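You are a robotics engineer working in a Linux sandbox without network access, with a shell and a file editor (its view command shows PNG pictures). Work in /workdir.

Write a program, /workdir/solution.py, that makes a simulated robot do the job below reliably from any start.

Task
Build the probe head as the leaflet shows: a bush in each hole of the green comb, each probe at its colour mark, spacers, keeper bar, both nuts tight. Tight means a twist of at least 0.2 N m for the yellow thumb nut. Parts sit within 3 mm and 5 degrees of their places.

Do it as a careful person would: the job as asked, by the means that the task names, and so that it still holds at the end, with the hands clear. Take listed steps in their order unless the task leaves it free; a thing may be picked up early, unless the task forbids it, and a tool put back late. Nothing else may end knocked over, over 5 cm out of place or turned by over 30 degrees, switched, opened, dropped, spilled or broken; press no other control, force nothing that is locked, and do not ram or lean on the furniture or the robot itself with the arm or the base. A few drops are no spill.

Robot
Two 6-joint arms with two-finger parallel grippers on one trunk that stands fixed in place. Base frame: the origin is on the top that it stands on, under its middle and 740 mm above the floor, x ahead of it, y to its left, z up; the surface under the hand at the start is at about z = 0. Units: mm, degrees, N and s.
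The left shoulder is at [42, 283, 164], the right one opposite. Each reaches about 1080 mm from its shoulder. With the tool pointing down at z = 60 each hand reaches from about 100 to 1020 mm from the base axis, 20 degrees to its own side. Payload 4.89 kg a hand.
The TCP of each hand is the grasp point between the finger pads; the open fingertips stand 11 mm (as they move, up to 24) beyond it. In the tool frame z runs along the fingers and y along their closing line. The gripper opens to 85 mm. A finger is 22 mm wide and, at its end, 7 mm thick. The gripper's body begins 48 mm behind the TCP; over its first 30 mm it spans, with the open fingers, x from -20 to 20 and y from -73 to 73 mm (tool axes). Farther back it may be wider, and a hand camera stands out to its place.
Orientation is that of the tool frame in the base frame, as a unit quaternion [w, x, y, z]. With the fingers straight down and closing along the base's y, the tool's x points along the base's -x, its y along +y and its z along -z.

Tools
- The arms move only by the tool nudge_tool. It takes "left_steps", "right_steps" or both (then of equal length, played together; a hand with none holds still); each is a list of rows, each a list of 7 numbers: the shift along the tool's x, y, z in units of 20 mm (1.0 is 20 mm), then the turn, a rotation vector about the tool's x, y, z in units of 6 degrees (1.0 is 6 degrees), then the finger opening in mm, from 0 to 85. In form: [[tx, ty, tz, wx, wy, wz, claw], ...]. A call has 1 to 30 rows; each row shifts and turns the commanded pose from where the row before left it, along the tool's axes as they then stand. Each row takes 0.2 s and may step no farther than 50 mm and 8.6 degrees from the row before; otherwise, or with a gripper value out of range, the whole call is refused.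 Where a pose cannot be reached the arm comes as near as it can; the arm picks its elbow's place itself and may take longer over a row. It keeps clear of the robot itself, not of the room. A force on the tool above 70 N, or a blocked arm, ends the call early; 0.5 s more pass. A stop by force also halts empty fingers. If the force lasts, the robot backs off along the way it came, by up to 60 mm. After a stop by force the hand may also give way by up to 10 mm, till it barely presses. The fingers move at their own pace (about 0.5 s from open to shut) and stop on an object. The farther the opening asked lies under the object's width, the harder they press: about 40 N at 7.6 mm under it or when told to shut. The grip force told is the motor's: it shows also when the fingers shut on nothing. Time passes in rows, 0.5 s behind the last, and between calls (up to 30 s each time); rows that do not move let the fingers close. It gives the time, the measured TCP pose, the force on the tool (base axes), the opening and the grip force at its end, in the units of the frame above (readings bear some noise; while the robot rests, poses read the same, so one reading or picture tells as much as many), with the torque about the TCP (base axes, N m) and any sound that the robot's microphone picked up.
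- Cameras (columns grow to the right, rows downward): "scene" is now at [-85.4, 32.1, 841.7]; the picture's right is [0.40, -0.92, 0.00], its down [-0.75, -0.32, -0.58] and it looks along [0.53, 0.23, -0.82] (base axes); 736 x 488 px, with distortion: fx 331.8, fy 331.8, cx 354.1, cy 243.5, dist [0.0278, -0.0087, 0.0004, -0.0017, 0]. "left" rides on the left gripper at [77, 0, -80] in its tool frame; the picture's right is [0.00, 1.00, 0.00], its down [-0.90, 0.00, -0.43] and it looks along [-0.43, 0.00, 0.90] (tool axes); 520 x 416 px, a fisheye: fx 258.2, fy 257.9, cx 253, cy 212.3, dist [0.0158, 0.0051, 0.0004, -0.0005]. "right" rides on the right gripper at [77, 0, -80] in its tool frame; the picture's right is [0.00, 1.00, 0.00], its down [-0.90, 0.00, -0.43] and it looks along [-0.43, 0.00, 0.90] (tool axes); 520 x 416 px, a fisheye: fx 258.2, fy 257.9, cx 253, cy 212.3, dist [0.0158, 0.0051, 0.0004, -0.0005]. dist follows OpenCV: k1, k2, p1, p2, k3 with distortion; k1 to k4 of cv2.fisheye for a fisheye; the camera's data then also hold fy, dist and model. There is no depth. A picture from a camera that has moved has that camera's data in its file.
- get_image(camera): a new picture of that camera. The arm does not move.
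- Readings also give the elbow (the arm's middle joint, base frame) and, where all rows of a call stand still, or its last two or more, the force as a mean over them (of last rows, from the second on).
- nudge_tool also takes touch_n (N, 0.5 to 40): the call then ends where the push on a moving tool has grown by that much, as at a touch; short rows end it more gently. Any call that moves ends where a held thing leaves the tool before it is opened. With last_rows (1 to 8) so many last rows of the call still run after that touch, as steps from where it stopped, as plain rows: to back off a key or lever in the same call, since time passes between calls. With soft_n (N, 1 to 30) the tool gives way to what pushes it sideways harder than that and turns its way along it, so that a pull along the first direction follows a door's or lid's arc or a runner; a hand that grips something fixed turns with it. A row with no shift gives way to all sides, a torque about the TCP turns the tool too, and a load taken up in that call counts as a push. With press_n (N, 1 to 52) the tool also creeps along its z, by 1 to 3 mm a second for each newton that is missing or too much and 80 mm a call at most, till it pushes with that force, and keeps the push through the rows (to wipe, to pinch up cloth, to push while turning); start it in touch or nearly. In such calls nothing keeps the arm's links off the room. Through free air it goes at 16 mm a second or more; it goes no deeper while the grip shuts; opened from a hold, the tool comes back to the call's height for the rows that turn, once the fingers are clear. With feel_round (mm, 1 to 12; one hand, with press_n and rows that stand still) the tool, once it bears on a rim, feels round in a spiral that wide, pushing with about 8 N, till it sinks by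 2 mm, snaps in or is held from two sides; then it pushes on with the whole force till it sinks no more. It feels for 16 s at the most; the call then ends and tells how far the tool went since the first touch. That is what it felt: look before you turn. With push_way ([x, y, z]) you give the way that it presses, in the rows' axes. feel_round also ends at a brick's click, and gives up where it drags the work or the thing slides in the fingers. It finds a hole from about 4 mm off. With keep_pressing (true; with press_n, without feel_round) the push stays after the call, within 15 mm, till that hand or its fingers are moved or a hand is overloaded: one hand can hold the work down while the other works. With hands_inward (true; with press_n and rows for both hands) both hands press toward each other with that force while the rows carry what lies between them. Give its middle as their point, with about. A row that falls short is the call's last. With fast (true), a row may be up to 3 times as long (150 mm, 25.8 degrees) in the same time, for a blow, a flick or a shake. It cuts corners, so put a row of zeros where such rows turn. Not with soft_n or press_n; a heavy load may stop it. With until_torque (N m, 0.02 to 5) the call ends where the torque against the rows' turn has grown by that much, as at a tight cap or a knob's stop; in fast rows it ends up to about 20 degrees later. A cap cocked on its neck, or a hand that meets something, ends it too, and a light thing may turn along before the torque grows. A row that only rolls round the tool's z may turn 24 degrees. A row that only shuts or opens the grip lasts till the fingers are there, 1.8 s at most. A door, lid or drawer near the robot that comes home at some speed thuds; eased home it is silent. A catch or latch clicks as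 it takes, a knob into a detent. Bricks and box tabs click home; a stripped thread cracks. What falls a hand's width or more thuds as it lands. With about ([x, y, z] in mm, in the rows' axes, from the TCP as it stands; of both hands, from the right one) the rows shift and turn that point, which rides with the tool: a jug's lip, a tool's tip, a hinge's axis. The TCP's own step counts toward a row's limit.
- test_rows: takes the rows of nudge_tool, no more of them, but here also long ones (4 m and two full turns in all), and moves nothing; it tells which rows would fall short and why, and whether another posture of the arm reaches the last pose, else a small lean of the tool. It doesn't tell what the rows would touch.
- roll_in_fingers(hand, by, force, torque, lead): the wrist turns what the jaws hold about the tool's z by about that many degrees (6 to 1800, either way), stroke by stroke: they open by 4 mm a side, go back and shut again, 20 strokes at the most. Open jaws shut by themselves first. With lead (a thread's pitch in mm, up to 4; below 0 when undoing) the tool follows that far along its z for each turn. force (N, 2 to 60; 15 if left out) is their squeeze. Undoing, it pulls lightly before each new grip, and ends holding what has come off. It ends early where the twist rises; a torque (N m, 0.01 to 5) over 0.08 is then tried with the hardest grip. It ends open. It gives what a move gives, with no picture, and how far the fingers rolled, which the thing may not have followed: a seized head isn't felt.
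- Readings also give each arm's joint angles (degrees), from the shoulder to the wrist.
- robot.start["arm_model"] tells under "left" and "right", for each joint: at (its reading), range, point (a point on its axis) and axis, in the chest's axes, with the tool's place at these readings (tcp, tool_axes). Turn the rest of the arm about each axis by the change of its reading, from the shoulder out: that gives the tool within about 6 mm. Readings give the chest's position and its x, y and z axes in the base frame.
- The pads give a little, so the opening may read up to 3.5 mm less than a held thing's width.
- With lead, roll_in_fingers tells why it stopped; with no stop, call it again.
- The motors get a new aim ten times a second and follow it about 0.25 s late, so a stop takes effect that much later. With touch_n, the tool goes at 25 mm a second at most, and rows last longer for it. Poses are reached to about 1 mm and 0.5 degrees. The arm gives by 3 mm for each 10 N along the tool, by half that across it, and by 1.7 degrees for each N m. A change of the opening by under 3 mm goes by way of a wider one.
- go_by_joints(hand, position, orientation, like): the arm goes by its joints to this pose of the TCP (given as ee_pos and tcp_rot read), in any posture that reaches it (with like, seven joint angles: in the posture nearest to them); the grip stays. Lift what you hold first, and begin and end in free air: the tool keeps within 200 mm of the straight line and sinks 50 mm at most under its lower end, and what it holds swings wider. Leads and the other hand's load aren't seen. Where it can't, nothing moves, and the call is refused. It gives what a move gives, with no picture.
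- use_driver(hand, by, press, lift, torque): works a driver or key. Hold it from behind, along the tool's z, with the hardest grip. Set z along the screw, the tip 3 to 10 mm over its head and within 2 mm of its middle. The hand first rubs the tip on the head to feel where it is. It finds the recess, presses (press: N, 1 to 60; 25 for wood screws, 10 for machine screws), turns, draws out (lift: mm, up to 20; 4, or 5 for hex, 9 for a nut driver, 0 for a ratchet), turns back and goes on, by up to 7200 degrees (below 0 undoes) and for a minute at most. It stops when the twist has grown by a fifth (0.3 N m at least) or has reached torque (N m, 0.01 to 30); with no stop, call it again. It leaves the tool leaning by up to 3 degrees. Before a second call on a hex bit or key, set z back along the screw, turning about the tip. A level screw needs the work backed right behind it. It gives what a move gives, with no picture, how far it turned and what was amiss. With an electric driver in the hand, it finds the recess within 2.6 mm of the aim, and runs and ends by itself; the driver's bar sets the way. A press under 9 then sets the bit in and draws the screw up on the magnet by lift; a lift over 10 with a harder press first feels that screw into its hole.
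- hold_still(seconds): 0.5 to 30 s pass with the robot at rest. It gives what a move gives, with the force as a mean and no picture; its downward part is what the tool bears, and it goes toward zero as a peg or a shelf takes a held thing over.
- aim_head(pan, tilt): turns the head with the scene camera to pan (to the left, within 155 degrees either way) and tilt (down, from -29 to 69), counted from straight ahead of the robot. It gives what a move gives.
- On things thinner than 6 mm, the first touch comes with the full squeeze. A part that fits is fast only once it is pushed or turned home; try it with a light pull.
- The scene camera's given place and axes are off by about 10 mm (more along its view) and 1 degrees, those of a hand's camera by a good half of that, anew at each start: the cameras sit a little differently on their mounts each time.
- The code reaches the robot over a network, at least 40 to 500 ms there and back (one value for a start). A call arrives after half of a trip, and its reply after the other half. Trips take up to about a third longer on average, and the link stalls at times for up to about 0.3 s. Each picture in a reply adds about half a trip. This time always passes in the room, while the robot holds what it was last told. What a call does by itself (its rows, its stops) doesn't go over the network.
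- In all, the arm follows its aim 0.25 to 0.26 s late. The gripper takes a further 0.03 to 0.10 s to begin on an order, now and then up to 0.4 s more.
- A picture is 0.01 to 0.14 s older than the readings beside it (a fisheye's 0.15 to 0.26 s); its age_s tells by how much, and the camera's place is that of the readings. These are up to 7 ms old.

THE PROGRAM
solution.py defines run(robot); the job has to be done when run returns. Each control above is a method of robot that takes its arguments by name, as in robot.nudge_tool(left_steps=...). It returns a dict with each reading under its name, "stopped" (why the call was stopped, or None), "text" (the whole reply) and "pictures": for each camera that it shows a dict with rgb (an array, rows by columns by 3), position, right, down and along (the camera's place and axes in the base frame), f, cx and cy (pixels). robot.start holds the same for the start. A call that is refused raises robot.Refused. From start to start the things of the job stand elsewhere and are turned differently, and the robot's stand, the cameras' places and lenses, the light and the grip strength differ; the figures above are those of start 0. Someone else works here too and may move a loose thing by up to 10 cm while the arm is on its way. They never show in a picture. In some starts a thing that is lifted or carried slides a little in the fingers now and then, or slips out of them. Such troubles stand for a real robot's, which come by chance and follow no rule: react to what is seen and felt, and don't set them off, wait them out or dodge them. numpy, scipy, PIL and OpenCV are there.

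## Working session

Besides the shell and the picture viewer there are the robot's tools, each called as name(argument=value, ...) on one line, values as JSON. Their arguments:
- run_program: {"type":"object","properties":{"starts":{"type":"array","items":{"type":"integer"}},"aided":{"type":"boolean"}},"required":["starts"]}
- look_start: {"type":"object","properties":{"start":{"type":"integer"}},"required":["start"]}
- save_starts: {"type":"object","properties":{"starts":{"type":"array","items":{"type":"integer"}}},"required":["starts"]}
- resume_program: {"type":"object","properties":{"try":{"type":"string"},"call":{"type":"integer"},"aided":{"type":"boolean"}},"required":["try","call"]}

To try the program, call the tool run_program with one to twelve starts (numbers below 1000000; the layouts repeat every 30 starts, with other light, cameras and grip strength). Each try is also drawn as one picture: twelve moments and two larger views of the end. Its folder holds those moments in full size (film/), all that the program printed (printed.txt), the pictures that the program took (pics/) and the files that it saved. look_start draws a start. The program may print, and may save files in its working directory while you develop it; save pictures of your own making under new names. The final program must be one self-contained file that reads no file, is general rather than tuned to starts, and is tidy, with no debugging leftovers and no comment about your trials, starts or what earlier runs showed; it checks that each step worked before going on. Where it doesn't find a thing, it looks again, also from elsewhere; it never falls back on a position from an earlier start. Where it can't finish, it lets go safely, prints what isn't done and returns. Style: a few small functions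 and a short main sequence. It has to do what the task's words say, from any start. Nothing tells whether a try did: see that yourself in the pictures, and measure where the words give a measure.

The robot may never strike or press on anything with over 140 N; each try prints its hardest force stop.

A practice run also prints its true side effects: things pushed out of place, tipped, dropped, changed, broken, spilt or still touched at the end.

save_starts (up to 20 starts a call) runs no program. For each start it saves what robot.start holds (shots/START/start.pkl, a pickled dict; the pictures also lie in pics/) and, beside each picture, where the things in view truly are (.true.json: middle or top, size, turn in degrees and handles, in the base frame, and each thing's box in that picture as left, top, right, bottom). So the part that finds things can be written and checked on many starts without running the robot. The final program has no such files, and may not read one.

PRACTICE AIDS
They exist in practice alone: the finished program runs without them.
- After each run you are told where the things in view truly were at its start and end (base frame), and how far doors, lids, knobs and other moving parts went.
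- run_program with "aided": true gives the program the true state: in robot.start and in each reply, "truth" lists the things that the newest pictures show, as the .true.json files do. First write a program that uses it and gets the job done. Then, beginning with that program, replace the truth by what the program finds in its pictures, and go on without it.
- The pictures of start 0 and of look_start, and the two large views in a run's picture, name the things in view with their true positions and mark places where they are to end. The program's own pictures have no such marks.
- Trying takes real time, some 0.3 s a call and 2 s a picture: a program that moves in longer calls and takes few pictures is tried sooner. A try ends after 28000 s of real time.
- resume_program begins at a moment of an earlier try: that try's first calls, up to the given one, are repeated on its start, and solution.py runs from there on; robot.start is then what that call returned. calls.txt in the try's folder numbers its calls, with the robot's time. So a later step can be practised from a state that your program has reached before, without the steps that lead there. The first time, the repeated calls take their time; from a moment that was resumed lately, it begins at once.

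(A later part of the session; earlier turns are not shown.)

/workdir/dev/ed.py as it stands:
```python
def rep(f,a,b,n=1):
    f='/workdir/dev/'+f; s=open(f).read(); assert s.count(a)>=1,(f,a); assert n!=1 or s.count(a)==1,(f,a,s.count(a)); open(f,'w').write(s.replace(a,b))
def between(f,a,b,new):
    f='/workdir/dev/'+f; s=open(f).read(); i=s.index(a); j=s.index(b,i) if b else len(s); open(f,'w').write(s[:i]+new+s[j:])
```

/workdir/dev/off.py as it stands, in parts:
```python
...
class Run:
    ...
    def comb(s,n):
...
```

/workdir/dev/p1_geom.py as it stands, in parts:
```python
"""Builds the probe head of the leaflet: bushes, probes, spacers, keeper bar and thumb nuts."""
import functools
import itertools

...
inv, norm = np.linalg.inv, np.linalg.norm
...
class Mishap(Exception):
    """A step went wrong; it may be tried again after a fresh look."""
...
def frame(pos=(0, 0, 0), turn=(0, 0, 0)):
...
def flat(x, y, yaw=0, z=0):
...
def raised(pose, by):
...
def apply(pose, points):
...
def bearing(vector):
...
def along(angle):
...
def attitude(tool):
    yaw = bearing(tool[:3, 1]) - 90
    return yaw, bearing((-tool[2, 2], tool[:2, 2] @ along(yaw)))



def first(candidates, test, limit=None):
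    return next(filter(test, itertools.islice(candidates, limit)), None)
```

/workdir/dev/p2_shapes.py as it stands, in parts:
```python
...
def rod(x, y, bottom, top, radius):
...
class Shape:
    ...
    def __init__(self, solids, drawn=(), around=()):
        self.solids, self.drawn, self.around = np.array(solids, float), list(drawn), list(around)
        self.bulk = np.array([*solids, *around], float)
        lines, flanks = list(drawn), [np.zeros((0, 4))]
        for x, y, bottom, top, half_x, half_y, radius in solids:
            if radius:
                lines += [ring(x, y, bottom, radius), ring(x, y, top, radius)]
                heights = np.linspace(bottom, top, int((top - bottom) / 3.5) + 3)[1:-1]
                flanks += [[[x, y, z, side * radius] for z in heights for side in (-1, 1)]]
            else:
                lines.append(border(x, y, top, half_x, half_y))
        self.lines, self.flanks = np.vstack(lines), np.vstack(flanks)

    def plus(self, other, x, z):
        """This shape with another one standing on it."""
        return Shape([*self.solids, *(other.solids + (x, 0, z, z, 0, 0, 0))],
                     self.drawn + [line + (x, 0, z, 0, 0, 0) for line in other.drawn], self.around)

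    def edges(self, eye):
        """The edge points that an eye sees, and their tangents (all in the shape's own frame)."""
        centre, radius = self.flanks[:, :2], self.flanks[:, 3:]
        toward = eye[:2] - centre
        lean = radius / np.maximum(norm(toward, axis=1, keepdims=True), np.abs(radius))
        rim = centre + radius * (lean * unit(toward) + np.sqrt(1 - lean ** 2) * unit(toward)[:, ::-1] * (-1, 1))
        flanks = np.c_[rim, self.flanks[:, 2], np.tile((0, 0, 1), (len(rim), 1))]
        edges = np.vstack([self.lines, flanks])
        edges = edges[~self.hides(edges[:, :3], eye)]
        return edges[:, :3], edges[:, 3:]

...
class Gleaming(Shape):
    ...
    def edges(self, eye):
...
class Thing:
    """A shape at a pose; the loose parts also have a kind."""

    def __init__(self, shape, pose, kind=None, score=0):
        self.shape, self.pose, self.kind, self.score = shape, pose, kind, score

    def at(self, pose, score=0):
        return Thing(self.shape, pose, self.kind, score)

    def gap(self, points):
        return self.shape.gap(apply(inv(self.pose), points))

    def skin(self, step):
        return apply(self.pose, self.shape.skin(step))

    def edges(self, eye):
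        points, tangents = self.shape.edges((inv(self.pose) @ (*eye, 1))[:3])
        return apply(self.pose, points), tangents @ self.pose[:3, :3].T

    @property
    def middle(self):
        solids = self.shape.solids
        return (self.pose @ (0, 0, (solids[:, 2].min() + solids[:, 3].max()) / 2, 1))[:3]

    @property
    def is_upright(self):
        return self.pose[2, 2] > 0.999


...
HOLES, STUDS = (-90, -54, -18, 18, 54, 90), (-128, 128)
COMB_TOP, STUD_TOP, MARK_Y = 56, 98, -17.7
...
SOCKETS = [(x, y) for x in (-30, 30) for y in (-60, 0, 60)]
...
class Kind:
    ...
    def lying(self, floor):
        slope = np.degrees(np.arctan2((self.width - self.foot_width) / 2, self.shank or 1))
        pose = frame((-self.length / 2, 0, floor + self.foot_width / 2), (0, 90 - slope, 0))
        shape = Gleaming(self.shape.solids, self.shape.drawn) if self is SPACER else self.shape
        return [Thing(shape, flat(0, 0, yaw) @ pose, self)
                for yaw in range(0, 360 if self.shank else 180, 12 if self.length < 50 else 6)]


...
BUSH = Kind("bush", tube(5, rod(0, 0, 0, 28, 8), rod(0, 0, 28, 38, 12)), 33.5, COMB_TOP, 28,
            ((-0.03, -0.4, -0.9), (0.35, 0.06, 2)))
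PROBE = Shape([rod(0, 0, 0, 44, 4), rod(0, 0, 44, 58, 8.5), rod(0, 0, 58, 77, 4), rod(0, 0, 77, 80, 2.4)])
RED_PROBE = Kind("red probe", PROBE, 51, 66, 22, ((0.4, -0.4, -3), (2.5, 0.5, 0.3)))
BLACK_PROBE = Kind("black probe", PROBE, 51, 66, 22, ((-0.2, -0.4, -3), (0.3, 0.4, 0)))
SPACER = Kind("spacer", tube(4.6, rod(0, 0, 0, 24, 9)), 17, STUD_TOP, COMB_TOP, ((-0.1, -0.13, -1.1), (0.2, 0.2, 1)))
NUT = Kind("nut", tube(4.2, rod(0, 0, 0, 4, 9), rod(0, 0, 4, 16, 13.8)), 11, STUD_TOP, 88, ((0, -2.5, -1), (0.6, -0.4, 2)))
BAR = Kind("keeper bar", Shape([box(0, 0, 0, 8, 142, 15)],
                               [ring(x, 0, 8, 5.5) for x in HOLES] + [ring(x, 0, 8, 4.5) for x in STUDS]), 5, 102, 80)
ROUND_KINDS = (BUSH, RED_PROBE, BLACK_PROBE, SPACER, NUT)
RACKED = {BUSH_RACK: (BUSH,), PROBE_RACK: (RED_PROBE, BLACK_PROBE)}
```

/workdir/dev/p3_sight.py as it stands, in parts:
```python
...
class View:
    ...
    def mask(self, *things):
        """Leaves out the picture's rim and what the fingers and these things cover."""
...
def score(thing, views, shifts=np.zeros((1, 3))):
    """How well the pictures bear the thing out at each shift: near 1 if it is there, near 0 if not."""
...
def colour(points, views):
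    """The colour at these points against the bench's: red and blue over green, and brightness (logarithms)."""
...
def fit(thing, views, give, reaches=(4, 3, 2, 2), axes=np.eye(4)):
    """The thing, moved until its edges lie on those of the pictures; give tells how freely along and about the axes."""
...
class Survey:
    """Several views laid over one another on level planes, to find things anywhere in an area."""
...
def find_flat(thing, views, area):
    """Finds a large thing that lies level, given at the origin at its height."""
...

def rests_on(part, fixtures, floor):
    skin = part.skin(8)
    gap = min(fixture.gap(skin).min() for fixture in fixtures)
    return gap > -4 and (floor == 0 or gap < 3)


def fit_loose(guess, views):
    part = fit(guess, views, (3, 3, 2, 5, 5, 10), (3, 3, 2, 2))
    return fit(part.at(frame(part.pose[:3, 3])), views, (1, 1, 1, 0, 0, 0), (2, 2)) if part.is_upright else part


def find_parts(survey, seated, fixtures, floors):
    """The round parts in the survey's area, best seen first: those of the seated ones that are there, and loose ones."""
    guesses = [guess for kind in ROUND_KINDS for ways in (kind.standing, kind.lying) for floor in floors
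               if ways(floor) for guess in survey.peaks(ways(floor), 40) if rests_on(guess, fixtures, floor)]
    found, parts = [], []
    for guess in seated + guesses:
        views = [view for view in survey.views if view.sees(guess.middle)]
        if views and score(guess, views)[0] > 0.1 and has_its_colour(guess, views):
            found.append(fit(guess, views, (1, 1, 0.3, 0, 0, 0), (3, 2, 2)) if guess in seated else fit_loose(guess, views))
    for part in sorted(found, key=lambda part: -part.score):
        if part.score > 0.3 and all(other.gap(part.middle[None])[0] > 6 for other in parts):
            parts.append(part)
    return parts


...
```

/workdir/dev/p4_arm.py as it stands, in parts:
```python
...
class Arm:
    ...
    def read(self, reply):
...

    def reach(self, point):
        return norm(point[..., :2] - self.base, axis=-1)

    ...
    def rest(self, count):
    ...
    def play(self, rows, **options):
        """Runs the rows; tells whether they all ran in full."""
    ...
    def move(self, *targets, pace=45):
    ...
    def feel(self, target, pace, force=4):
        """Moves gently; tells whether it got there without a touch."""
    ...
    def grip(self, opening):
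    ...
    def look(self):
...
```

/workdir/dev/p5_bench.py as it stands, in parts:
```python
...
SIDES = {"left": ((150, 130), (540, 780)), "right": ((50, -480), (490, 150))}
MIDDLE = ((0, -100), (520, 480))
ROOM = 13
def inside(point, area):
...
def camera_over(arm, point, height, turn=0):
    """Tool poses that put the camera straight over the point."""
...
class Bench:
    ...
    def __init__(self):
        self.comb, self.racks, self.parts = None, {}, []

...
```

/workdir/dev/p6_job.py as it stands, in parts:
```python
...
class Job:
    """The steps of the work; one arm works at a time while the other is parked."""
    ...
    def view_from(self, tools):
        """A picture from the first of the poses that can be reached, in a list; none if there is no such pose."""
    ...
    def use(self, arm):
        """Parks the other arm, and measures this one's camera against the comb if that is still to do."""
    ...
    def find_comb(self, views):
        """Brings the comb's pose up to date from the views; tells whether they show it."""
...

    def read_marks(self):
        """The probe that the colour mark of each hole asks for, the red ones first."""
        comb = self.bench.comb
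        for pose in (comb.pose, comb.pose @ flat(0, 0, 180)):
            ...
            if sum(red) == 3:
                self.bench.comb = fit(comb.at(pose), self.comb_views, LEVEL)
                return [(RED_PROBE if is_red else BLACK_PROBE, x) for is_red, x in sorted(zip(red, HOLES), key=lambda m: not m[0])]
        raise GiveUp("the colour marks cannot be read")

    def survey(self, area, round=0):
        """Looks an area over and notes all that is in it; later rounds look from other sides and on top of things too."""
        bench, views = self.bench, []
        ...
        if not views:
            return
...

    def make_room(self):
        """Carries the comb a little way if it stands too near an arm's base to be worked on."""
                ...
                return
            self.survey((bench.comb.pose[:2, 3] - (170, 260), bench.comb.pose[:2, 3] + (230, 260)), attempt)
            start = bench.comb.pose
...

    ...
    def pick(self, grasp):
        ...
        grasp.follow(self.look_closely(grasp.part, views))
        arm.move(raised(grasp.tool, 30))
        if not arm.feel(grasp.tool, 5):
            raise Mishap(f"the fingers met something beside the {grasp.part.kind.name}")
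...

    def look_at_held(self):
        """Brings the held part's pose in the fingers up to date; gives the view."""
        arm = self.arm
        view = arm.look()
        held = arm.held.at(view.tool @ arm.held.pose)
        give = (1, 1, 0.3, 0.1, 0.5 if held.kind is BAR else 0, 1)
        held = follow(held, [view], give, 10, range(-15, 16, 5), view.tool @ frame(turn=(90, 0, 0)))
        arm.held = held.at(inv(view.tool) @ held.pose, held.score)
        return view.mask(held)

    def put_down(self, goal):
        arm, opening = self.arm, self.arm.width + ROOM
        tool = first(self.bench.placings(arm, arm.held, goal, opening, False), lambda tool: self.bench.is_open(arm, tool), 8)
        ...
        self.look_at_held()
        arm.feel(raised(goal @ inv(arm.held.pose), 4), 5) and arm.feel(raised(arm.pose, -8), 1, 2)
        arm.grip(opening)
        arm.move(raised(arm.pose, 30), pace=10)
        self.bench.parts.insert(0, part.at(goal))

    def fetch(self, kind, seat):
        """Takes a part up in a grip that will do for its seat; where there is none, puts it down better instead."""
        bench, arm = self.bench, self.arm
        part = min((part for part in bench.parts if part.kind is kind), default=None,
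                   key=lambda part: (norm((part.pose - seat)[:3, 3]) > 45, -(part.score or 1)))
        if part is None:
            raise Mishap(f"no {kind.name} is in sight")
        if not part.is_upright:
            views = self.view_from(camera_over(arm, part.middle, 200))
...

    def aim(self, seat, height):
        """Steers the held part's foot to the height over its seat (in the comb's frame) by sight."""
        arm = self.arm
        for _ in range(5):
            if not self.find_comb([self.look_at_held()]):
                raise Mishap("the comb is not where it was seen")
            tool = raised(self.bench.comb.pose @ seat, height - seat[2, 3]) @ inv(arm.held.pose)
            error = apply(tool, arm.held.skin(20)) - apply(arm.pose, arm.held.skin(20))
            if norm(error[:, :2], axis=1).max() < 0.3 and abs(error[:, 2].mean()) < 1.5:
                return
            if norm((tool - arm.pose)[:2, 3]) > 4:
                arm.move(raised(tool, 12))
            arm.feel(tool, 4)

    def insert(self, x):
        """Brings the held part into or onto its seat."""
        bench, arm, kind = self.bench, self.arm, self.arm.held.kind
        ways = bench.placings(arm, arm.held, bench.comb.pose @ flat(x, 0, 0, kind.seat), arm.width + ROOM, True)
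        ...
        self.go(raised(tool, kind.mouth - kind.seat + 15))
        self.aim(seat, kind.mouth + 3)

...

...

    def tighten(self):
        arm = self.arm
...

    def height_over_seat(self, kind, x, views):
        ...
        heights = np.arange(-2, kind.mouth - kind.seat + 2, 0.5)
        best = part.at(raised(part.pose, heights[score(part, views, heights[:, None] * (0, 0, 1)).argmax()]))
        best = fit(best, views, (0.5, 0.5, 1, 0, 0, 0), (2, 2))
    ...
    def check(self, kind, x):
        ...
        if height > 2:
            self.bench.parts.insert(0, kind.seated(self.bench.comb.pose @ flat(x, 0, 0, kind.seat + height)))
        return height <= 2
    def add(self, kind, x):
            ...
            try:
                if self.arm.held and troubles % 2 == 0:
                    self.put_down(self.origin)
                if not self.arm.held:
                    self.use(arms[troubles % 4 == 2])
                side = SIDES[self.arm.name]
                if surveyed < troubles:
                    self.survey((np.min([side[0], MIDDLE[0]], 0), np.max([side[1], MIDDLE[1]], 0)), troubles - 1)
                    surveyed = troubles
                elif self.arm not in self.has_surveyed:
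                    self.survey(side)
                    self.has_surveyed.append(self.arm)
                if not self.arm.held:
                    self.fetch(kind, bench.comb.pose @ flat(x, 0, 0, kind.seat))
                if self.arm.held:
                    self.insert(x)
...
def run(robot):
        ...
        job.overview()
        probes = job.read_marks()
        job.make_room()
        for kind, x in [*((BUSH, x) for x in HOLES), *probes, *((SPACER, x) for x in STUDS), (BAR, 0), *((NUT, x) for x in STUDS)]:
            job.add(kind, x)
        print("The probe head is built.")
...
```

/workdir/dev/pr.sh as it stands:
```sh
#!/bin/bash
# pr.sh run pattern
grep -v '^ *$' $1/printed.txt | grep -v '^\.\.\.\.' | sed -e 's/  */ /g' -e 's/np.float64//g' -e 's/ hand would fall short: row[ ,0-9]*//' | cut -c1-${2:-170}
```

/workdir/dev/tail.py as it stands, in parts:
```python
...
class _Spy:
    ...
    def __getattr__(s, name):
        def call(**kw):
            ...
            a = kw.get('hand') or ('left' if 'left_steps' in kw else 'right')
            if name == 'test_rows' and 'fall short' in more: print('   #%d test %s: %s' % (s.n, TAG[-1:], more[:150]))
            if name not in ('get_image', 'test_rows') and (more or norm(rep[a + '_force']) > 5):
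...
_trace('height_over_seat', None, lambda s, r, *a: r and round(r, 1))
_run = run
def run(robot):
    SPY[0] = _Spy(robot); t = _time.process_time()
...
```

```bash
cd /workdir; export OMP_NUM_THREADS=1; cat > /tmp/e.py <<'E'
exec(open('dev/ed.py').read())
rep('p1_geom.py',"import functools\n","import copy\nimport functools\n")
rep('p1_geom.py',"along(yaw)))\n\n\n\ndef","along(yaw)))\n\n\ndef")
rep('p1_geom.py',"limit)), None)\n","limit)), None)\n\n")
rep('p2_shapes.py',"self.solids, self.drawn, self.around = np.array(solids, float), list(drawn), list(around)\n        self.bulk = np.array([*solids, *around], float)",
 "self.solids, self.bulk, self.drawn = np.array(solids, float), np.array([*solids, *around], float), drawn")
between('p2_shapes.py','    def plus(','    def edges(','''    def plus(self, other, x, z):
        """This shape with another one standing on it, which takes up room and hides edges but adds none."""
        shape, added = copy.copy(self), other.solids + (x, 0, z, z, 0, 0, 0)
        shape.solids, shape.bulk = np.vstack([self.solids, added]), np.vstack([self.bulk, added])
        return shape

''')
rep('p2_shapes.py',"""        slope = np.degrees(np.arctan2((self.width - self.foot_width) / 2, self.shank or 1))
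        pose = frame((-self.length / 2, 0, floor + self.foot_width / 2), (0, 90 - slope, 0))
""","""        radius = (self.foot_width if self.shank > self.length / 2 else self.width) / 2
        pose = frame((-self.length / 2, 0, floor + radius), (0, bearing((self.width / 2 - radius, self.shank or 1)), 0))
""")
rep('p2_shapes.py',"rod(0, 0, 58, 77, 4), rod(0, 0, 77, 80, 2.4)])","rod(0, 0, 58, 67, 3), rod(0, 0, 67, 77, 4), rod(0, 0, 77, 80, 2.4)])")
rep('p2_shapes.py',"5, 102, 80)","5, STUD_TOP, 80)")
rep('p2_shapes.py',"13.8)), 11, STUD_TOP, 88","13.8)), 12, STUD_TOP, 88")
rep('p2_shapes.py',"RACKED = {","PLACES = {BUSH: HOLES, RED_PROBE: HOLES, BLACK_PROBE: HOLES, SPACER: STUDS, BAR: (0,), NUT: STUDS}\nRACKED = {")
between('p3_sight.py','def rests_on(','def fit_loose','''def rests_on(part, fixtures, floor):
    """Whether the part could lie there: beside or on the fixtures, not in or under them."""
    skin, above = part.skin(8), part.middle + np.outer(range(0, 40, 5), (0, 0, 1))
    gap = min(fixture.gap(skin).min() for fixture in fixtures)
    return gap > -4 and (floor == 0 or gap < 3) and all(fixture.gap(above).min() > 1 for fixture in fixtures)


def stands_apart(part, others):
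    return all(other.gap(part.middle[None])[0] > 6 for other in others)


''')
rep('p3_sight.py','''def find_parts(survey, seated, fixtures, floors):
    """The round parts in the survey's area, best seen first: those of the seated ones that are there, and loose ones."""
    guesses = [guess for kind in ROUND_KINDS for ways''','''def find_parts(survey, seated, kinds, fixtures, floors):
    """The round parts in the survey's area, best seen first: the seated ones that are there, and loose ones of the kinds."""
    guesses = [guess for kind in kinds if kind is not BAR for ways''')
rep('p3_sight.py',"all(other.gap(part.middle[None])[0] > 6 for other in parts):","stands_apart(part, parts):")
rep('p5_bench.py',"self.comb, self.racks, self.parts = None, {}, []","self.comb, self.racks, self.parts, self.tried = None, {}, [], []")

between('p6_job.py','    def survey(','    def make_room','''    def survey(self, area, kinds, lap=0):
        """Looks an area over for parts of these kinds; later laps look from other sides and on top of things too."""
        bench, views = self.bench, []
        corner, size = np.array(area[0]), np.subtract(area[1], area[0])
        columns, rows = ((np.arange(count) + 0.5) / count for count in np.ceil(size / (200, 175)))
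        for index, row in enumerate(rows[::self.arm.side]):
            for column in columns[::1 if index % 2 else -1]:
                views += self.view_from(camera_over(self.arm, corner + size * (column, row), 285, (0, 50, -50)[lap % 3]))
        if not views:
            return
        self.find_comb(views)
        for shape, side in zip(RACKED, SIDES.values()):
            if inside(np.mean(side, 0), area) or shape not in bench.racks:
                bench.racks[shape] = find_flat(Thing(shape, np.eye(4)), views, side) or bench.racks.get(shape)
        bench.racks = {shape: rack for shape, rack in bench.racks.items() if rack}
        seated = [kind.seated(rack.pose @ flat(x, y, 0, shape.solids[0, 3] - kind.shank))
                  for shape, rack in bench.racks.items() for kind in RACKED[shape] for x, y in SOCKETS]
        seated += [kind.seated(bench.comb.pose @ flat(x, 0, 0, kind.seat)) for kind in kinds for x in PLACES[kind]
                   if lap and all((kind.seat, x) != (other.seat, at) for other, at in self.built)]
        bars = [find_flat(Thing(BAR.shape, flat(0, 0, 0, z), BAR), views, area) for z in (18, 0) if BAR in kinds]
        bars = sorted(filter(None, bars), key=lambda bar: -bar.score)[:1]
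        bench.parts = bars + [part for part in bench.parts if not (part.kind in kinds and inside(part.middle, area))]
        fixtures = [thing for thing in bench.things if thing.kind in (None, BAR)]
        found = find_parts(Survey(views, *area), seated, kinds, fixtures, (0, 8, 16, 38, 56) if lap > 1 else (0, 8))
        bench.parts += [part for part in found if inside(part.middle, area) and stands_apart(part, bench.parts)]

''')
rep('p6_job.py',"bench.comb.pose[:2, 3] + (230, 260)), attempt)","bench.comb.pose[:2, 3] + (230, 260)), (BUSH, SPACER, NUT, BAR))")
rep('p6_job.py',"""        arm.move(raised(grasp.tool, 30))
""","""        if norm((grasp.tool - arm.pose)[:2, 3]) > 2:
            arm.move(raised(grasp.tool, 30))
""")
between('p6_job.py','    def look_at_held','    def put_down','''    def look_at_held(self):
        """Brings the held part's pose up to date, as it may have slid down in the fingers; gives the view."""
        arm, slides = self.arm, np.arange(0, 12, 0.5)
        view = arm.look()
        held = arm.held.at(view.tool @ arm.held.pose)
        slide = slides[(score(held, [view], np.outer(slides, (0, 0, -1))) - slides / 100).argmax()]
        give = (0.5, 0.5, 1, 0.1, 1, 0.3) if held.kind is BAR else (0, 0.5, 0.3, 0, 0, 0)
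        held = fit(held.at(raised(held.pose, -slide)), [view], give, (2, 2), flat(0, 0, attitude(view.tool)[0]))
        arm.held = held.at(inv(view.tool) @ held.pose, held.score)
        return view.mask(held)

''')
rep('p6_job.py',"""        arm.feel(raised(goal @ inv(arm.held.pose), 4), 5) and arm.feel(raised(arm.pose, -8), 1, 2)
""","""        if arm.feel(raised(goal @ inv(arm.held.pose), 4), 5):
            arm.feel(raised(arm.pose, -8), 1, 2)
""")
rep('p6_job.py',"""        part = min((part for part in bench.parts if part.kind is kind), default=None,
                   key=lambda part: (norm((part.pose - seat)[:3, 3]) > 45, -(part.score or 1)))
        if part is None:
            raise Mishap(f"no {kind.name} is in sight")
""","""        part = min((part for part in bench.parts if part.kind is kind), default=None, key=lambda part: (
            norm((part.pose - seat)[:2, 3]) > 5, sum(norm(part.middle - place) < 8 for place in bench.tried) / 10 - part.score))
        if part is None:
            raise Mishap(f"no {kind.name} is in sight")
        bench.tried.append(part.middle)
""")
rep('p6_job.py',"self.bench.parts.insert(0, part.at(goal))","self.bench.parts.append(part.at(goal, 2))")
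between('p6_job.py','    def aim(','    def insert','''    def aim(self, seat, height):
        """Steers the held part's foot to the height over its seat (in the comb's frame) by sight."""
        arm = self.arm
        for _ in range(4):
            if not self.find_comb([self.look_at_held()]):
                raise Mishap("the comb is not where it was seen")
            tool = raised(self.bench.comb.pose @ seat, height - seat[2, 3]) @ inv(arm.held.pose)
            error = apply(tool, arm.held.skin(20)) - apply(arm.pose, arm.held.skin(20))
            miss = norm(error[:, :2], axis=1).max()
            if miss > 4:
                arm.move(raised(arm.pose, height + 10 - arm.foot), raised(tool, 10))
            if miss > 0.25 or abs(error[:, 2].mean()) > 3:
                arm.feel(tool, 4)
            if miss < 0.6 and abs(error[:, 2].mean()) < 3:
                return

''')
between('p6_job.py','        self.aim(seat, kind.mouth + 3)','    def tighten','''        self.aim(seat, kind.mouth + 4)
        arm.feel(raised(arm.pose, kind.mouth - 7 - arm.foot), 1.5, 3)
        if kind is NUT:
            return self.tighten()
        if arm.foot > kind.mouth - 2.5:
            arm.play(arm.rest(5), press_n=7, feel_round=3, push_way=(-arm.pose[2, :3]).tolist())
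        if arm.foot > kind.mouth - 2.5:
            arm.move(raised(arm.pose, 10))
            raise Mishap(f"the {kind.name} did not go in")
        arm.feel(raised(arm.pose, kind.seat + 0.3 - arm.foot), 4, 5)
        arm.grip(arm.width + ROOM)

''')
rep('p4_arm.py',"    def reach(self, point):",'''    @property
    def foot(self):
        """Height of the held part's foot."""
        return (self.pose @ self.held.pose)[2, 3]

    def reach(self, point):''')
rep('p6_job.py',"heights[:, None] * (0, 0, 1)","np.outer(heights, (0, 0, 1))")
rep('p6_job.py',"self.bench.parts.insert(0, kind.seated(","self.bench.parts.append(kind.seated(")
rep('p6_job.py',"""                if self.arm.held and troubles % 2 == 0:
                    self.put_down(self.origin)
                if not self.arm.held:
                    self.use(arms[troubles % 4 == 2])
                side = SIDES[self.arm.name]
                if surveyed < troubles:
                    self.survey((np.min([side[0], MIDDLE[0]], 0), np.max([side[1], MIDDLE[1]], 0)), troubles - 1)
                    surveyed = troubles
                elif self.arm not in self.has_surveyed:
                    self.survey(side)
                    self.has_surveyed.append(self.arm)
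                if not self.arm.held:
                    self.fetch(kind, bench.comb.pose @ flat(x, 0, 0, kind.seat))
""","""                if self.arm.held and troubles % 3 == 2:
                    self.put_down(self.origin)
                if not self.arm.held:
                    self.use(arms[troubles % 4 == 3])
                    side = SIDES[self.arm.name]
                    if self.arm not in self.has_surveyed:
                        self.survey(side, (BUSH, BAR) if self.arm is self.left else (SPACER, NUT))
                        self.has_surveyed.append(self.arm)
                    if surveyed < troubles:
                        self.survey((np.min([side[0], MIDDLE[0]], 0), np.max([side[1], MIDDLE[1]], 0)), (kind,), troubles)
                        surveyed = troubles
                    self.fetch(kind, bench.comb.pose @ flat(x, 0, 0, kind.seat))
""")
rep('p6_job.py',"""        probes = job.read_marks()
        job.make_room()
        for kind, x in [*((BUSH, x) for x in HOLES), *probes, *((SPACER, x) for x in STUDS), (BAR, 0), *((NUT, x) for x in STUDS)]:
""","""        steps = job.read_leaflet()
        job.make_room()
        for kind, x in steps:
""")
rep('p6_job.py','''    def read_marks(self):
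        """The probe that the colour mark of each hole asks for, the red ones first."""''','''    def read_leaflet(self):
        """The parts and their places along the comb in the leaflet's order, each probe at the mark of its colour."""''')
rep('p6_job.py',"""                return [(RED_PROBE if is_red else BLACK_PROBE, x) for is_red, x in sorted(zip(red, HOLES), key=lambda m: not m[0])]
""","""                wrong = [(BLACK_PROBE if is_red else RED_PROBE, x) for is_red, x in zip(red, HOLES)]
                return [(kind, x) for kind in PLACES for x in PLACES[kind] if (kind, x) not in wrong]
""")
rep('tail.py',"_run = run\n",'''import os
if os.environ.get('NOPE') is None and 'ONLY' in globals():
    _rl = Job.read_leaflet
    Job.read_leaflet = lambda s: ONLY(s, _rl(s))
_run = run
''')
rep('tail.py',"if name == 'test_rows' and 'fall short' in more: print","if name == 'test_rows' and 'fall short' in more and TAG[-1:] != ['survey']: print")
E
python /tmp/e.py; cat > dev/only.py <<'E'
def ONLY(job, steps):
    return [s for s in steps if s[0] in (SPACER, BAR, NUT)]
E
dev/build.sh only.py tail.py
```

```text
1259 ../solution.py
```

run_program(starts=[0,6], aided=true)

```text
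start 0: the program ran to its end; ended at 760 s after 507 calls; force stops 0; side effects: none; picture: runs/009_start0/film.png
truly, at the start (base frame, mm): green probe comb middle [255.0, 216.0, 49.0], turned -49.0 degrees; insulating bush middle [368.0, 575.0, 29.0], turned -90.0 degrees; red contact probe middle [368.0, -5.0, 50.0], turned -90.0 degrees; insulating bush middle [368.0, 515.0, 29.0], turned -90.0 degrees; black contact probe middle [428.0, -5.0, 50.0], turned -90.0 degrees; insulating bush middle [395.0, 391.0, 19.0], turned -128.0 degrees; red contact probe middle [368.0, -65.0, 50.0], turned -90.0 degrees; insulating bush middle [487.0, 615.0, 19.0], turned -148.0 degrees; black contact probe middle [428.0, -65.0, 50.0], turned -90.0 degrees; insulating bush middle [428.0, 515.0, 29.0], turned -90.0 degrees; red contact probe middle [368.0, -125.0, 50.0], turned -90.0 degrees; insulating bush middle [468.0, 396.0, 19.0], turned -79.0 degrees; black contact probe middle [428.0, -125.0, 50.0], turned -90.0 degrees; keeper bar middle [298.0, 555.0, 22.0], turned -90.0 degrees; steel spacer middle [331.0, 16.0, 20.0], turned -5.0 degrees; steel spacer middle [236.0, -33.0, 12.0], turned 174.0 degrees
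truly, at the end (base frame, mm): green probe comb middle [275.0, 155.0, 49.0], turned -9.0 degrees; insulating bush middle [368.0, 575.0, 29.0], turned -90.0 degrees; red contact probe middle [368.0, -5.0, 50.0], turned -90.0 degrees; insulating bush middle [368.0, 515.0, 29.0], turned -90.0 degrees; black contact probe middle [428.0, -5.0, 50.0], turned -90.0 degrees; insulating bush middle [395.0, 391.0, 19.0], turned -128.0 degrees; red contact probe middle [368.0, -65.0, 50.0], turned -90.0 degrees; insulating bush middle [487.0, 615.0, 19.0], turned -148.0 degrees; black contact probe middle [428.0, -65.0, 50.0], turned -90.0 degrees; insulating bush middle [428.0, 515.0, 29.0], turned -90.0 degrees; red contact probe middle [368.0, -125.0, 50.0], turned -90.0 degrees; insulating bush middle [468.0, 396.0, 19.0], turned -79.0 degrees; black contact probe middle [428.0, -125.0, 50.0], turned -90.0 degrees; keeper bar middle [275.0, 155.0, 84.0], turned 171.0 degrees; steel spacer middle [402.0, 134.0, 68.0], turned 1.0 degrees; yellow thumb nut middle [235.0, -152.0, 8.0], turned 128.0 degrees
trunk or arm so far: 96 N | stops so far: 8
   #497 715s ['survey'] nudge z 194.0 [-0.1 -0.3 -0.4] hardest press of base, trunk or arm so far: 96 N | stops so far: 8
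   #500 718s ['survey'] nudge z 201.1 [-0.4 -0.1  0.8] hardest press of base, trunk or arm so far: 96 N | stops so far: 8
   #503 722s ['survey'] nudge z 194.8 [-0.3 -0.2  1.1] hardest press of base, trunk or arm so far: 96 N | stops so far: 8
#504 722s survey spT102_33(299,421) nu74(234,-152) bl41(427,-65) re40(367,-65) bl40(427,-125) bl40(427,-5) re40(367,-125) re40(367,-5) bu76(367,513) bu75(367,573) bu74(427,513) bu66(394,390) bu64(467,395) bu58(486,613) nu200(269,-208) (35 cpu)
Trying again: the left hand cannot get at the nut.
Not done: the nut could not be fitted.
   #506 759s ['park'] nudge z 312.4 [0.3 0.2 0.1] hardest press of base, trunk or arm so far: 96 N | stops so far: 8
   #507 760s ['park'] nudge z 312.4 [-0.5 -0.3 -0.4] hardest press of base, trunk or arm so far: 96 N | stops so far: 8
#507 760s cpu 152
............................................................................................................................................................................................................................................................................................................................................................................................................................................................................................................................................................................................................................................................................................................................................................................................................................................................................................................................................................................................................................................................................................................................................................................................................................................................................................................................................................................................................................................................................................................................................................

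start 6: the program ran to its end; ended at 861 s after 528 calls; force stops 0; side effects: none; picture: runs/009_start6/film.png
truly, at the start (base frame, mm): green probe comb middle [135.0, 131.0, 49.0], turned -9.0 degrees; insulating bush middle [268.0, 475.0, 29.0], turned -90.0 degrees; red contact probe middle [268.0, -105.0, 50.0], turned -90.0 degrees; insulating bush middle [268.0, 415.0, 29.0], turned -90.0 degrees; black contact probe middle [328.0, -105.0, 50.0], turned -90.0 degrees; insulating bush middle [268.0, 355.0, 29.0], turned -90.0 degrees; red contact probe middle [268.0, -165.0, 50.0], turned -90.0 degrees; insulating bush middle [374.0, 512.0, 19.0], turned 85.0 degrees; black contact probe middle [328.0, -165.0, 50.0], turned -90.0 degrees; insulating bush middle [368.0, 372.0, 19.0], turned 76.0 degrees; red contact probe middle [268.0, -225.0, 50.0], turned -90.0 degrees; insulating bush middle [387.0, 325.0, 19.0], turned 105.0 degrees; black contact probe middle [328.0, -225.0, 50.0], turned -90.0 degrees; keeper bar middle [198.0, 455.0, 22.0], turned -90.0 degrees; steel spacer middle [93.0, -93.0, 12.0], turned -145.0 degrees; steel spacer middle [188.0, -193.0, 20.0], turned 15.0 degrees
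truly, at the end (base frame, mm): green probe comb middle [222.0, 131.0, 49.0], turned -9.0 degrees; insulating bush middle [268.0, 475.0, 29.0], turned -90.0 degrees; red contact probe middle [268.0, -105.0, 50.0], turned -90.0 degrees; insulating bush middle [268.0, 415.0, 29.0], turned -90.0 degrees; black contact probe middle [328.0, -105.0, 50.0], turned -90.0 degrees; insulating bush middle [268.0, 355.0, 29.0], turned -90.0 degrees; red contact probe middle [268.0, -165.0, 50.0], turned -90.0 degrees; insulating bush middle [374.0, 512.0, 19.0], turned 85.0 degrees; black contact probe middle [328.0, -165.0, 50.0], turned -90.0 degrees; insulating bush middle [368.0, 372.0, 19.0], turned 76.0 degrees; red contact probe middle [268.0, -225.0, 50.0], turned -90.0 degrees; insulating bush middle [387.0, 325.0, 19.0], turned 105.0 degrees; black contact probe middle [328.0, -225.0, 50.0], turned -90.0 degrees; keeper bar middle [198.0, 455.0, 22.0], turned -90.0 degrees; steel spacer middle [93.0, -93.0, 12.0], turned -145.0 degrees; steel spacer middle [96.0, 151.0, 68.0], turned -28.0 degrees
rvey ke85(197,454) nu80(239,-326) nuT3_75(168,-250) re43(267,-225) re42(267,-105) bl41(327,-104) bl41(327,-225) re41(267,-165) bl40(327,-165) bu75(267,353) bu73(267,414) bu69(267,473) bu63(386,324) bu59(373,511) bu57(367,371) sp57(91,-93) spT93_35(80,81) spT72_31(164,-120) (12 cpu)
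Trying again: the right hand cannot get at the spacer.
#479 765s survey ke85(197,454) nu80(239,-326) nuT3_75(168,-250) re43(267,-225) re42(267,-105) bl41(327,-104) bl41(327,-225) re41(267,-165) bl40(327,-165) bu75(267,353) bu73(267,414) bu69(267,473) bu63(386,324) bu59(373,511) bu57(367,371) (10 cpu)
Trying again: no spacer is in sight.
#525 830s survey ke85(197,454) nu80(239,-326) nuT3_75(168,-250) re43(267,-225) re42(267,-105) bl41(327,-104) bl41(327,-225) re41(267,-165) bl40(327,-165) bu75(267,353) bu73(267,414) bu69(267,473) bu63(386,324) bu59(373,511) bu57(367,371) spT2_52(92,-94) (16 cpu)
Trying again: the left hand cannot get at the spacer.
Not done: the spacer could not be fitted.
#528 861s cpu 290
............................................................................................................................................................................................................................................................................................................................................................................................................................................................................................................................................................................................................................................................................................................................................................................................................................................................................................................................................................................................................................................................................................................................................................................................................................................................................................................................................................................................................................................................................................................................................................
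```

```bash
cd /workdir; dev/pr.sh runs/009_start0 260 | grep -v "test \[" | grep -v "\['survey'\] nudge" | cut -c1-330 | head -120
```

```text
#21 32s overview ('left', '[254.9 214.9 0. ] t0 s0.72', -49, '[390.4 -61.1 -0. ] t0 s0.51') (9 cpu)
#36 56s survey bu70(394,390) bu61(467,394) sp52(235,-34) spT102_33(299,421) spT5_32(329,13) (12 cpu)
#37 56s carry_comb ('[254.9 215. 64. ] yaw -49 p 0.0', '[274.9 155. 64. ] yaw -9 p 0.0')
 #42 78s ['carry_comb'] nudge z 70.7 [ 0.4 -0.3 -21.5] 
 #43 80s ['carry_comb'] nudge z 82.5 [ -0.6 -0.1 -22. ] 
 #44 84s ['carry_comb'] nudge z 66.3 [ -0.4 -0.7 -21.5] stopped in row 13 (left hand): TOUCH
#47 87s carry_comb ('[275.3 153.5 -0. ] t0 s0.69', -9) 
#47 87s add =========== spacer -128
#98 162s survey bu70(394,390) bu61(467,394) spT102_33(299,421) nu76(269,-209) nu74(234,-152) sp59(235,-33) sp51(330,15) bl41(427,-65) re40(367,-65) bl40(427,-125) bl40(427,-5) re40(367,-125) re40(367,-5) (10 cpu)
#99 162s pick ('right', 'spacer [235.5 -33.2 0.4] t0 s0.59', '[235.5 -33.2 34.4] yaw 43 p 0.0')
#101 177s look_closely d [ 0.2 0.2 -0.2] s0.66 
#104 181s look_closely d [-0. 0.1 0.2] s0.67 
#107 185s pick ('held [ 0.4 0. 33.3] r [0. 0.2 0. ] s0.00', 17.9) 
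#110 189s look_at_held held [ 0.4 0.2 33.3] r [-0. 0.2 0. ] s0.56 
#112 191s look_at_held held [ 0.4 0.3 33.3] r [-0. 0.2 -0. ] s0.52 
#114 193s look_at_held held [ 0.4 0.3 33.3] r [-0. 0.2 -0. ] s0.51 
#116 194s look_at_held held [ 0.4 0.2 33.2] r [-0. 0.2 -0. ] s0.50 
#117 196s aim ('[150.2 175.3 135.5] yaw -9 p -0.0', '[275.2 154.3 -0. ] t0 s0.69') 
 #118 198s ['insert'] nudge z 130.1 [-0.5 -0.8 -0.3] stopped in row 6 (right hand): TOUCH
 #119 206s ['insert'] nudge z 89.5 [ 0.5 -0.4 0.8] the right tool went since the first touch: [-1.0, 0.1, -32.2] | stopped in row 5 (right hand): it sank and bears again, or is held from two sides; the commanded pose is now the measured one
#123 210s height_over_seat 0.7 
#123 210s add =========== spacer 128
#124 210s pick ('right', 'spacer [330.5 15.6 8.2] t0 s0.52', '[330.5 15.6 42.2] yaw -9 p 0.0')
#126 214s look_closely d [ 0.1 0.1 -0. ] s0.56 
#128 217s look_closely d [-0. 0.2 0.2] s0.60 
#131 222s pick ('held [ 0.7 -0. 33.2] r [ 0. -0. 0.] s0.00', 18.0) 
#134 225s look_at_held held [ 0.7 0.2 33.4] r [-0. -0. -0.] s0.54 
#136 227s look_at_held held [ 0.7 0.2 33.6] r [-0. -0. -0.] s0.52 
#138 228s look_at_held held [ 0.7 0.3 33.5] r [-0. -0. -0.] s0.51 
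#139 230s aim ('[402.5 132.9 135. ] yaw -9 p -0.3', '[275.2 154.6 -0. ] t0 s0.65') 
 #141 234s ['insert'] nudge z 122.1 [-0.2 0.8 0.4] stopped in row 3 (right hand): TOUCH
#144 236s height_over_seat 0.5 
#144 236s add =========== keeper bar 0
#172 279s survey ke88(297,553) spT102_33(299,421) nu76(269,-209) nu74(234,-152) bl41(427,-65) re40(367,-65) bl40(427,-125) bl40(427,-5) re40(367,-125) re40(367,-5) bu76(367,513) bu75(367,573) bu74(427,513) bu66(394,390) bu64(467,395) bu58(486,613) (10 cpu)
#173 279s pick ('left', 'keeper bar [297.7 553.9 18. ] t0 s0.89', '[297.7 553.9 42.5] yaw 90 p 0.0')
#175 292s look_closely d [-0.2 0.4 -0.1] s0.93 
#177 295s look_closely d [ 0. -0.3 0.1] s0.95 
#180 300s pick ('held [ 1.8 0. 25.1] r [0. 0. 0.] s0.00', 30.0) 
#183 305s look_at_held held [ 0.9 0.4 24.7] r [ 0. 0.1 -0.2] s0.81 
#185 307s look_at_held held [ 0.8 0.4 24.8] r [ 0. 0.1 -0.2] s0.84 
#186 309s aim ('[275.5 154.3 126.9] yaw -9 p -0.0', '[275.2 153.7 -0. ] t0 s0.55') 
 #188 313s ['insert'] nudge z 104.8 [0.9 0.2 0.3] stopped in row 4 (left hand): TOUCH
#191 316s height_over_seat 0.2 
#191 316s add =========== nut -128
#195 331s pick ('right', 'nut [ 269.4 -209.3 8.6] t0 s0.76', '[ 269.4 -209.3 38.6] yaw 14 p 0.0')
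#197 335s look_closely d [ 0.2 0.4 -0. ] s0.77 
#200 339s look_closely d [ 0.1 0.1 -0.2] s0.80 
#203 344s pick ('held [-0.2 -0. 28.4] r [ 0. -0.1 0. ] s0.00', 24.7) 
#206 348s look_at_held held [-0.2 0.2 29. ] r [ 0. -0.1 0. ] s0.56 
#208 351s look_at_held held [-0.2 0.2 28.9] r [ 0. -0.1 0. ] s0.59 
#210 352s look_at_held held [-0.2 0.3 29. ] r [ 0. -0.1 0. ] s0.56 
Trying again: the comb is not where it was seen.
#213 356s look_at_held held [-0.2 0.2 29.1] r [ 0. -0.1 0. ] s0.56 
Trying again: the comb is not where it was seen.
#213 356s put_down [ 269.6 -208.7 8.3]
#216 362s look_at_held held [-0.2 0.5 28.7] r [ 0. -0.1 0. ] s0.61 
 #218 366s ['put_down'] nudge z 36.9 [-0.9 0.3 0.3] stopped in row 7 (right hand): TOUCH
Trying again: the right hand was stopped on its way.
 #272 427s ['park'] nudge z 312.1 [-0.5 0.3 0. ] the right forearm leant on something, up to 46 N | hardest press of base, trunk or arm so far: 53 N | stops so far: 1
#322 493s survey spT102_33(299,421) nu74(234,-152) bl41(427,-65) re40(367,-65) bl40(427,-125) bl40(427,-5) re40(367,-125) re40(367,-5) bu76(367,513) bu75(367,573) bu74(427,513) bu66(394,390) bu64(467,395) bu58(486,613) nu200(269,-208) (33 cpu)
Trying again: the left hand cannot get at the nut.
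 #324 530s ['park'] nudge z 305.1 [-0.3 0.2 -0.4] hardest press of base, trunk or arm so far: 53 N | stops so far: 1
 #325 531s ['park'] nudge z 305.2 [-0.6 0.4 -0.1] hardest press of base, trunk or arm so far: 53 N | stops so far: 1
Trying again: the right hand was stopped on its way.
Trying again: the right hand was stopped on its way.
Trying again: the right hand was stopped on its way.
 #438 644s ['park'] nudge z 229.2 [ 0.4 -0.2 0.1] the right forearm leant on something, up to 57 N | hardest press of base, trunk or arm so far: 96 N | stops so far: 5 | stopped in row 3 (right hand): the arm was blocked (forearm on something outside); the com
Trying again: the right hand was stopped on its way.
Trying again: the right hand was stopped on its way.
Trying again: the right hand was stopped on its way.
Trying again: the right hand was stopped on its way.
 #452 654s ['park'] nudge z 309.3 [-0.5 -1. -0.6] hardest press of base, trunk or arm so far: 96 N | stops so far: 8
#504 722s survey spT102_33(299,421) nu74(234,-152) bl41(427,-65) re40(367,-65) bl40(427,-125) bl40(427,-5) re40(367,-125) re40(367,-5) bu76(367,513) bu75(367,573) bu74(427,513) bu66(394,390) bu64(467,395) bu58(486,613) nu200(269,-208) (35 cpu)
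Trying again: the left hand cannot get at the nut.
Not done: the nut could not be fitted.
 #506 759s ['park'] nudge z 312.4 [0.3 0.2 0.1] hardest press of base, trunk or arm so far: 96 N | stops so far: 8
 #507 760s ['park'] nudge z 312.4 [-0.5 -0.3 -0.4] hardest press of base, trunk or arm so far: 96 N | stops so far: 8
#507 760s cpu 152
```

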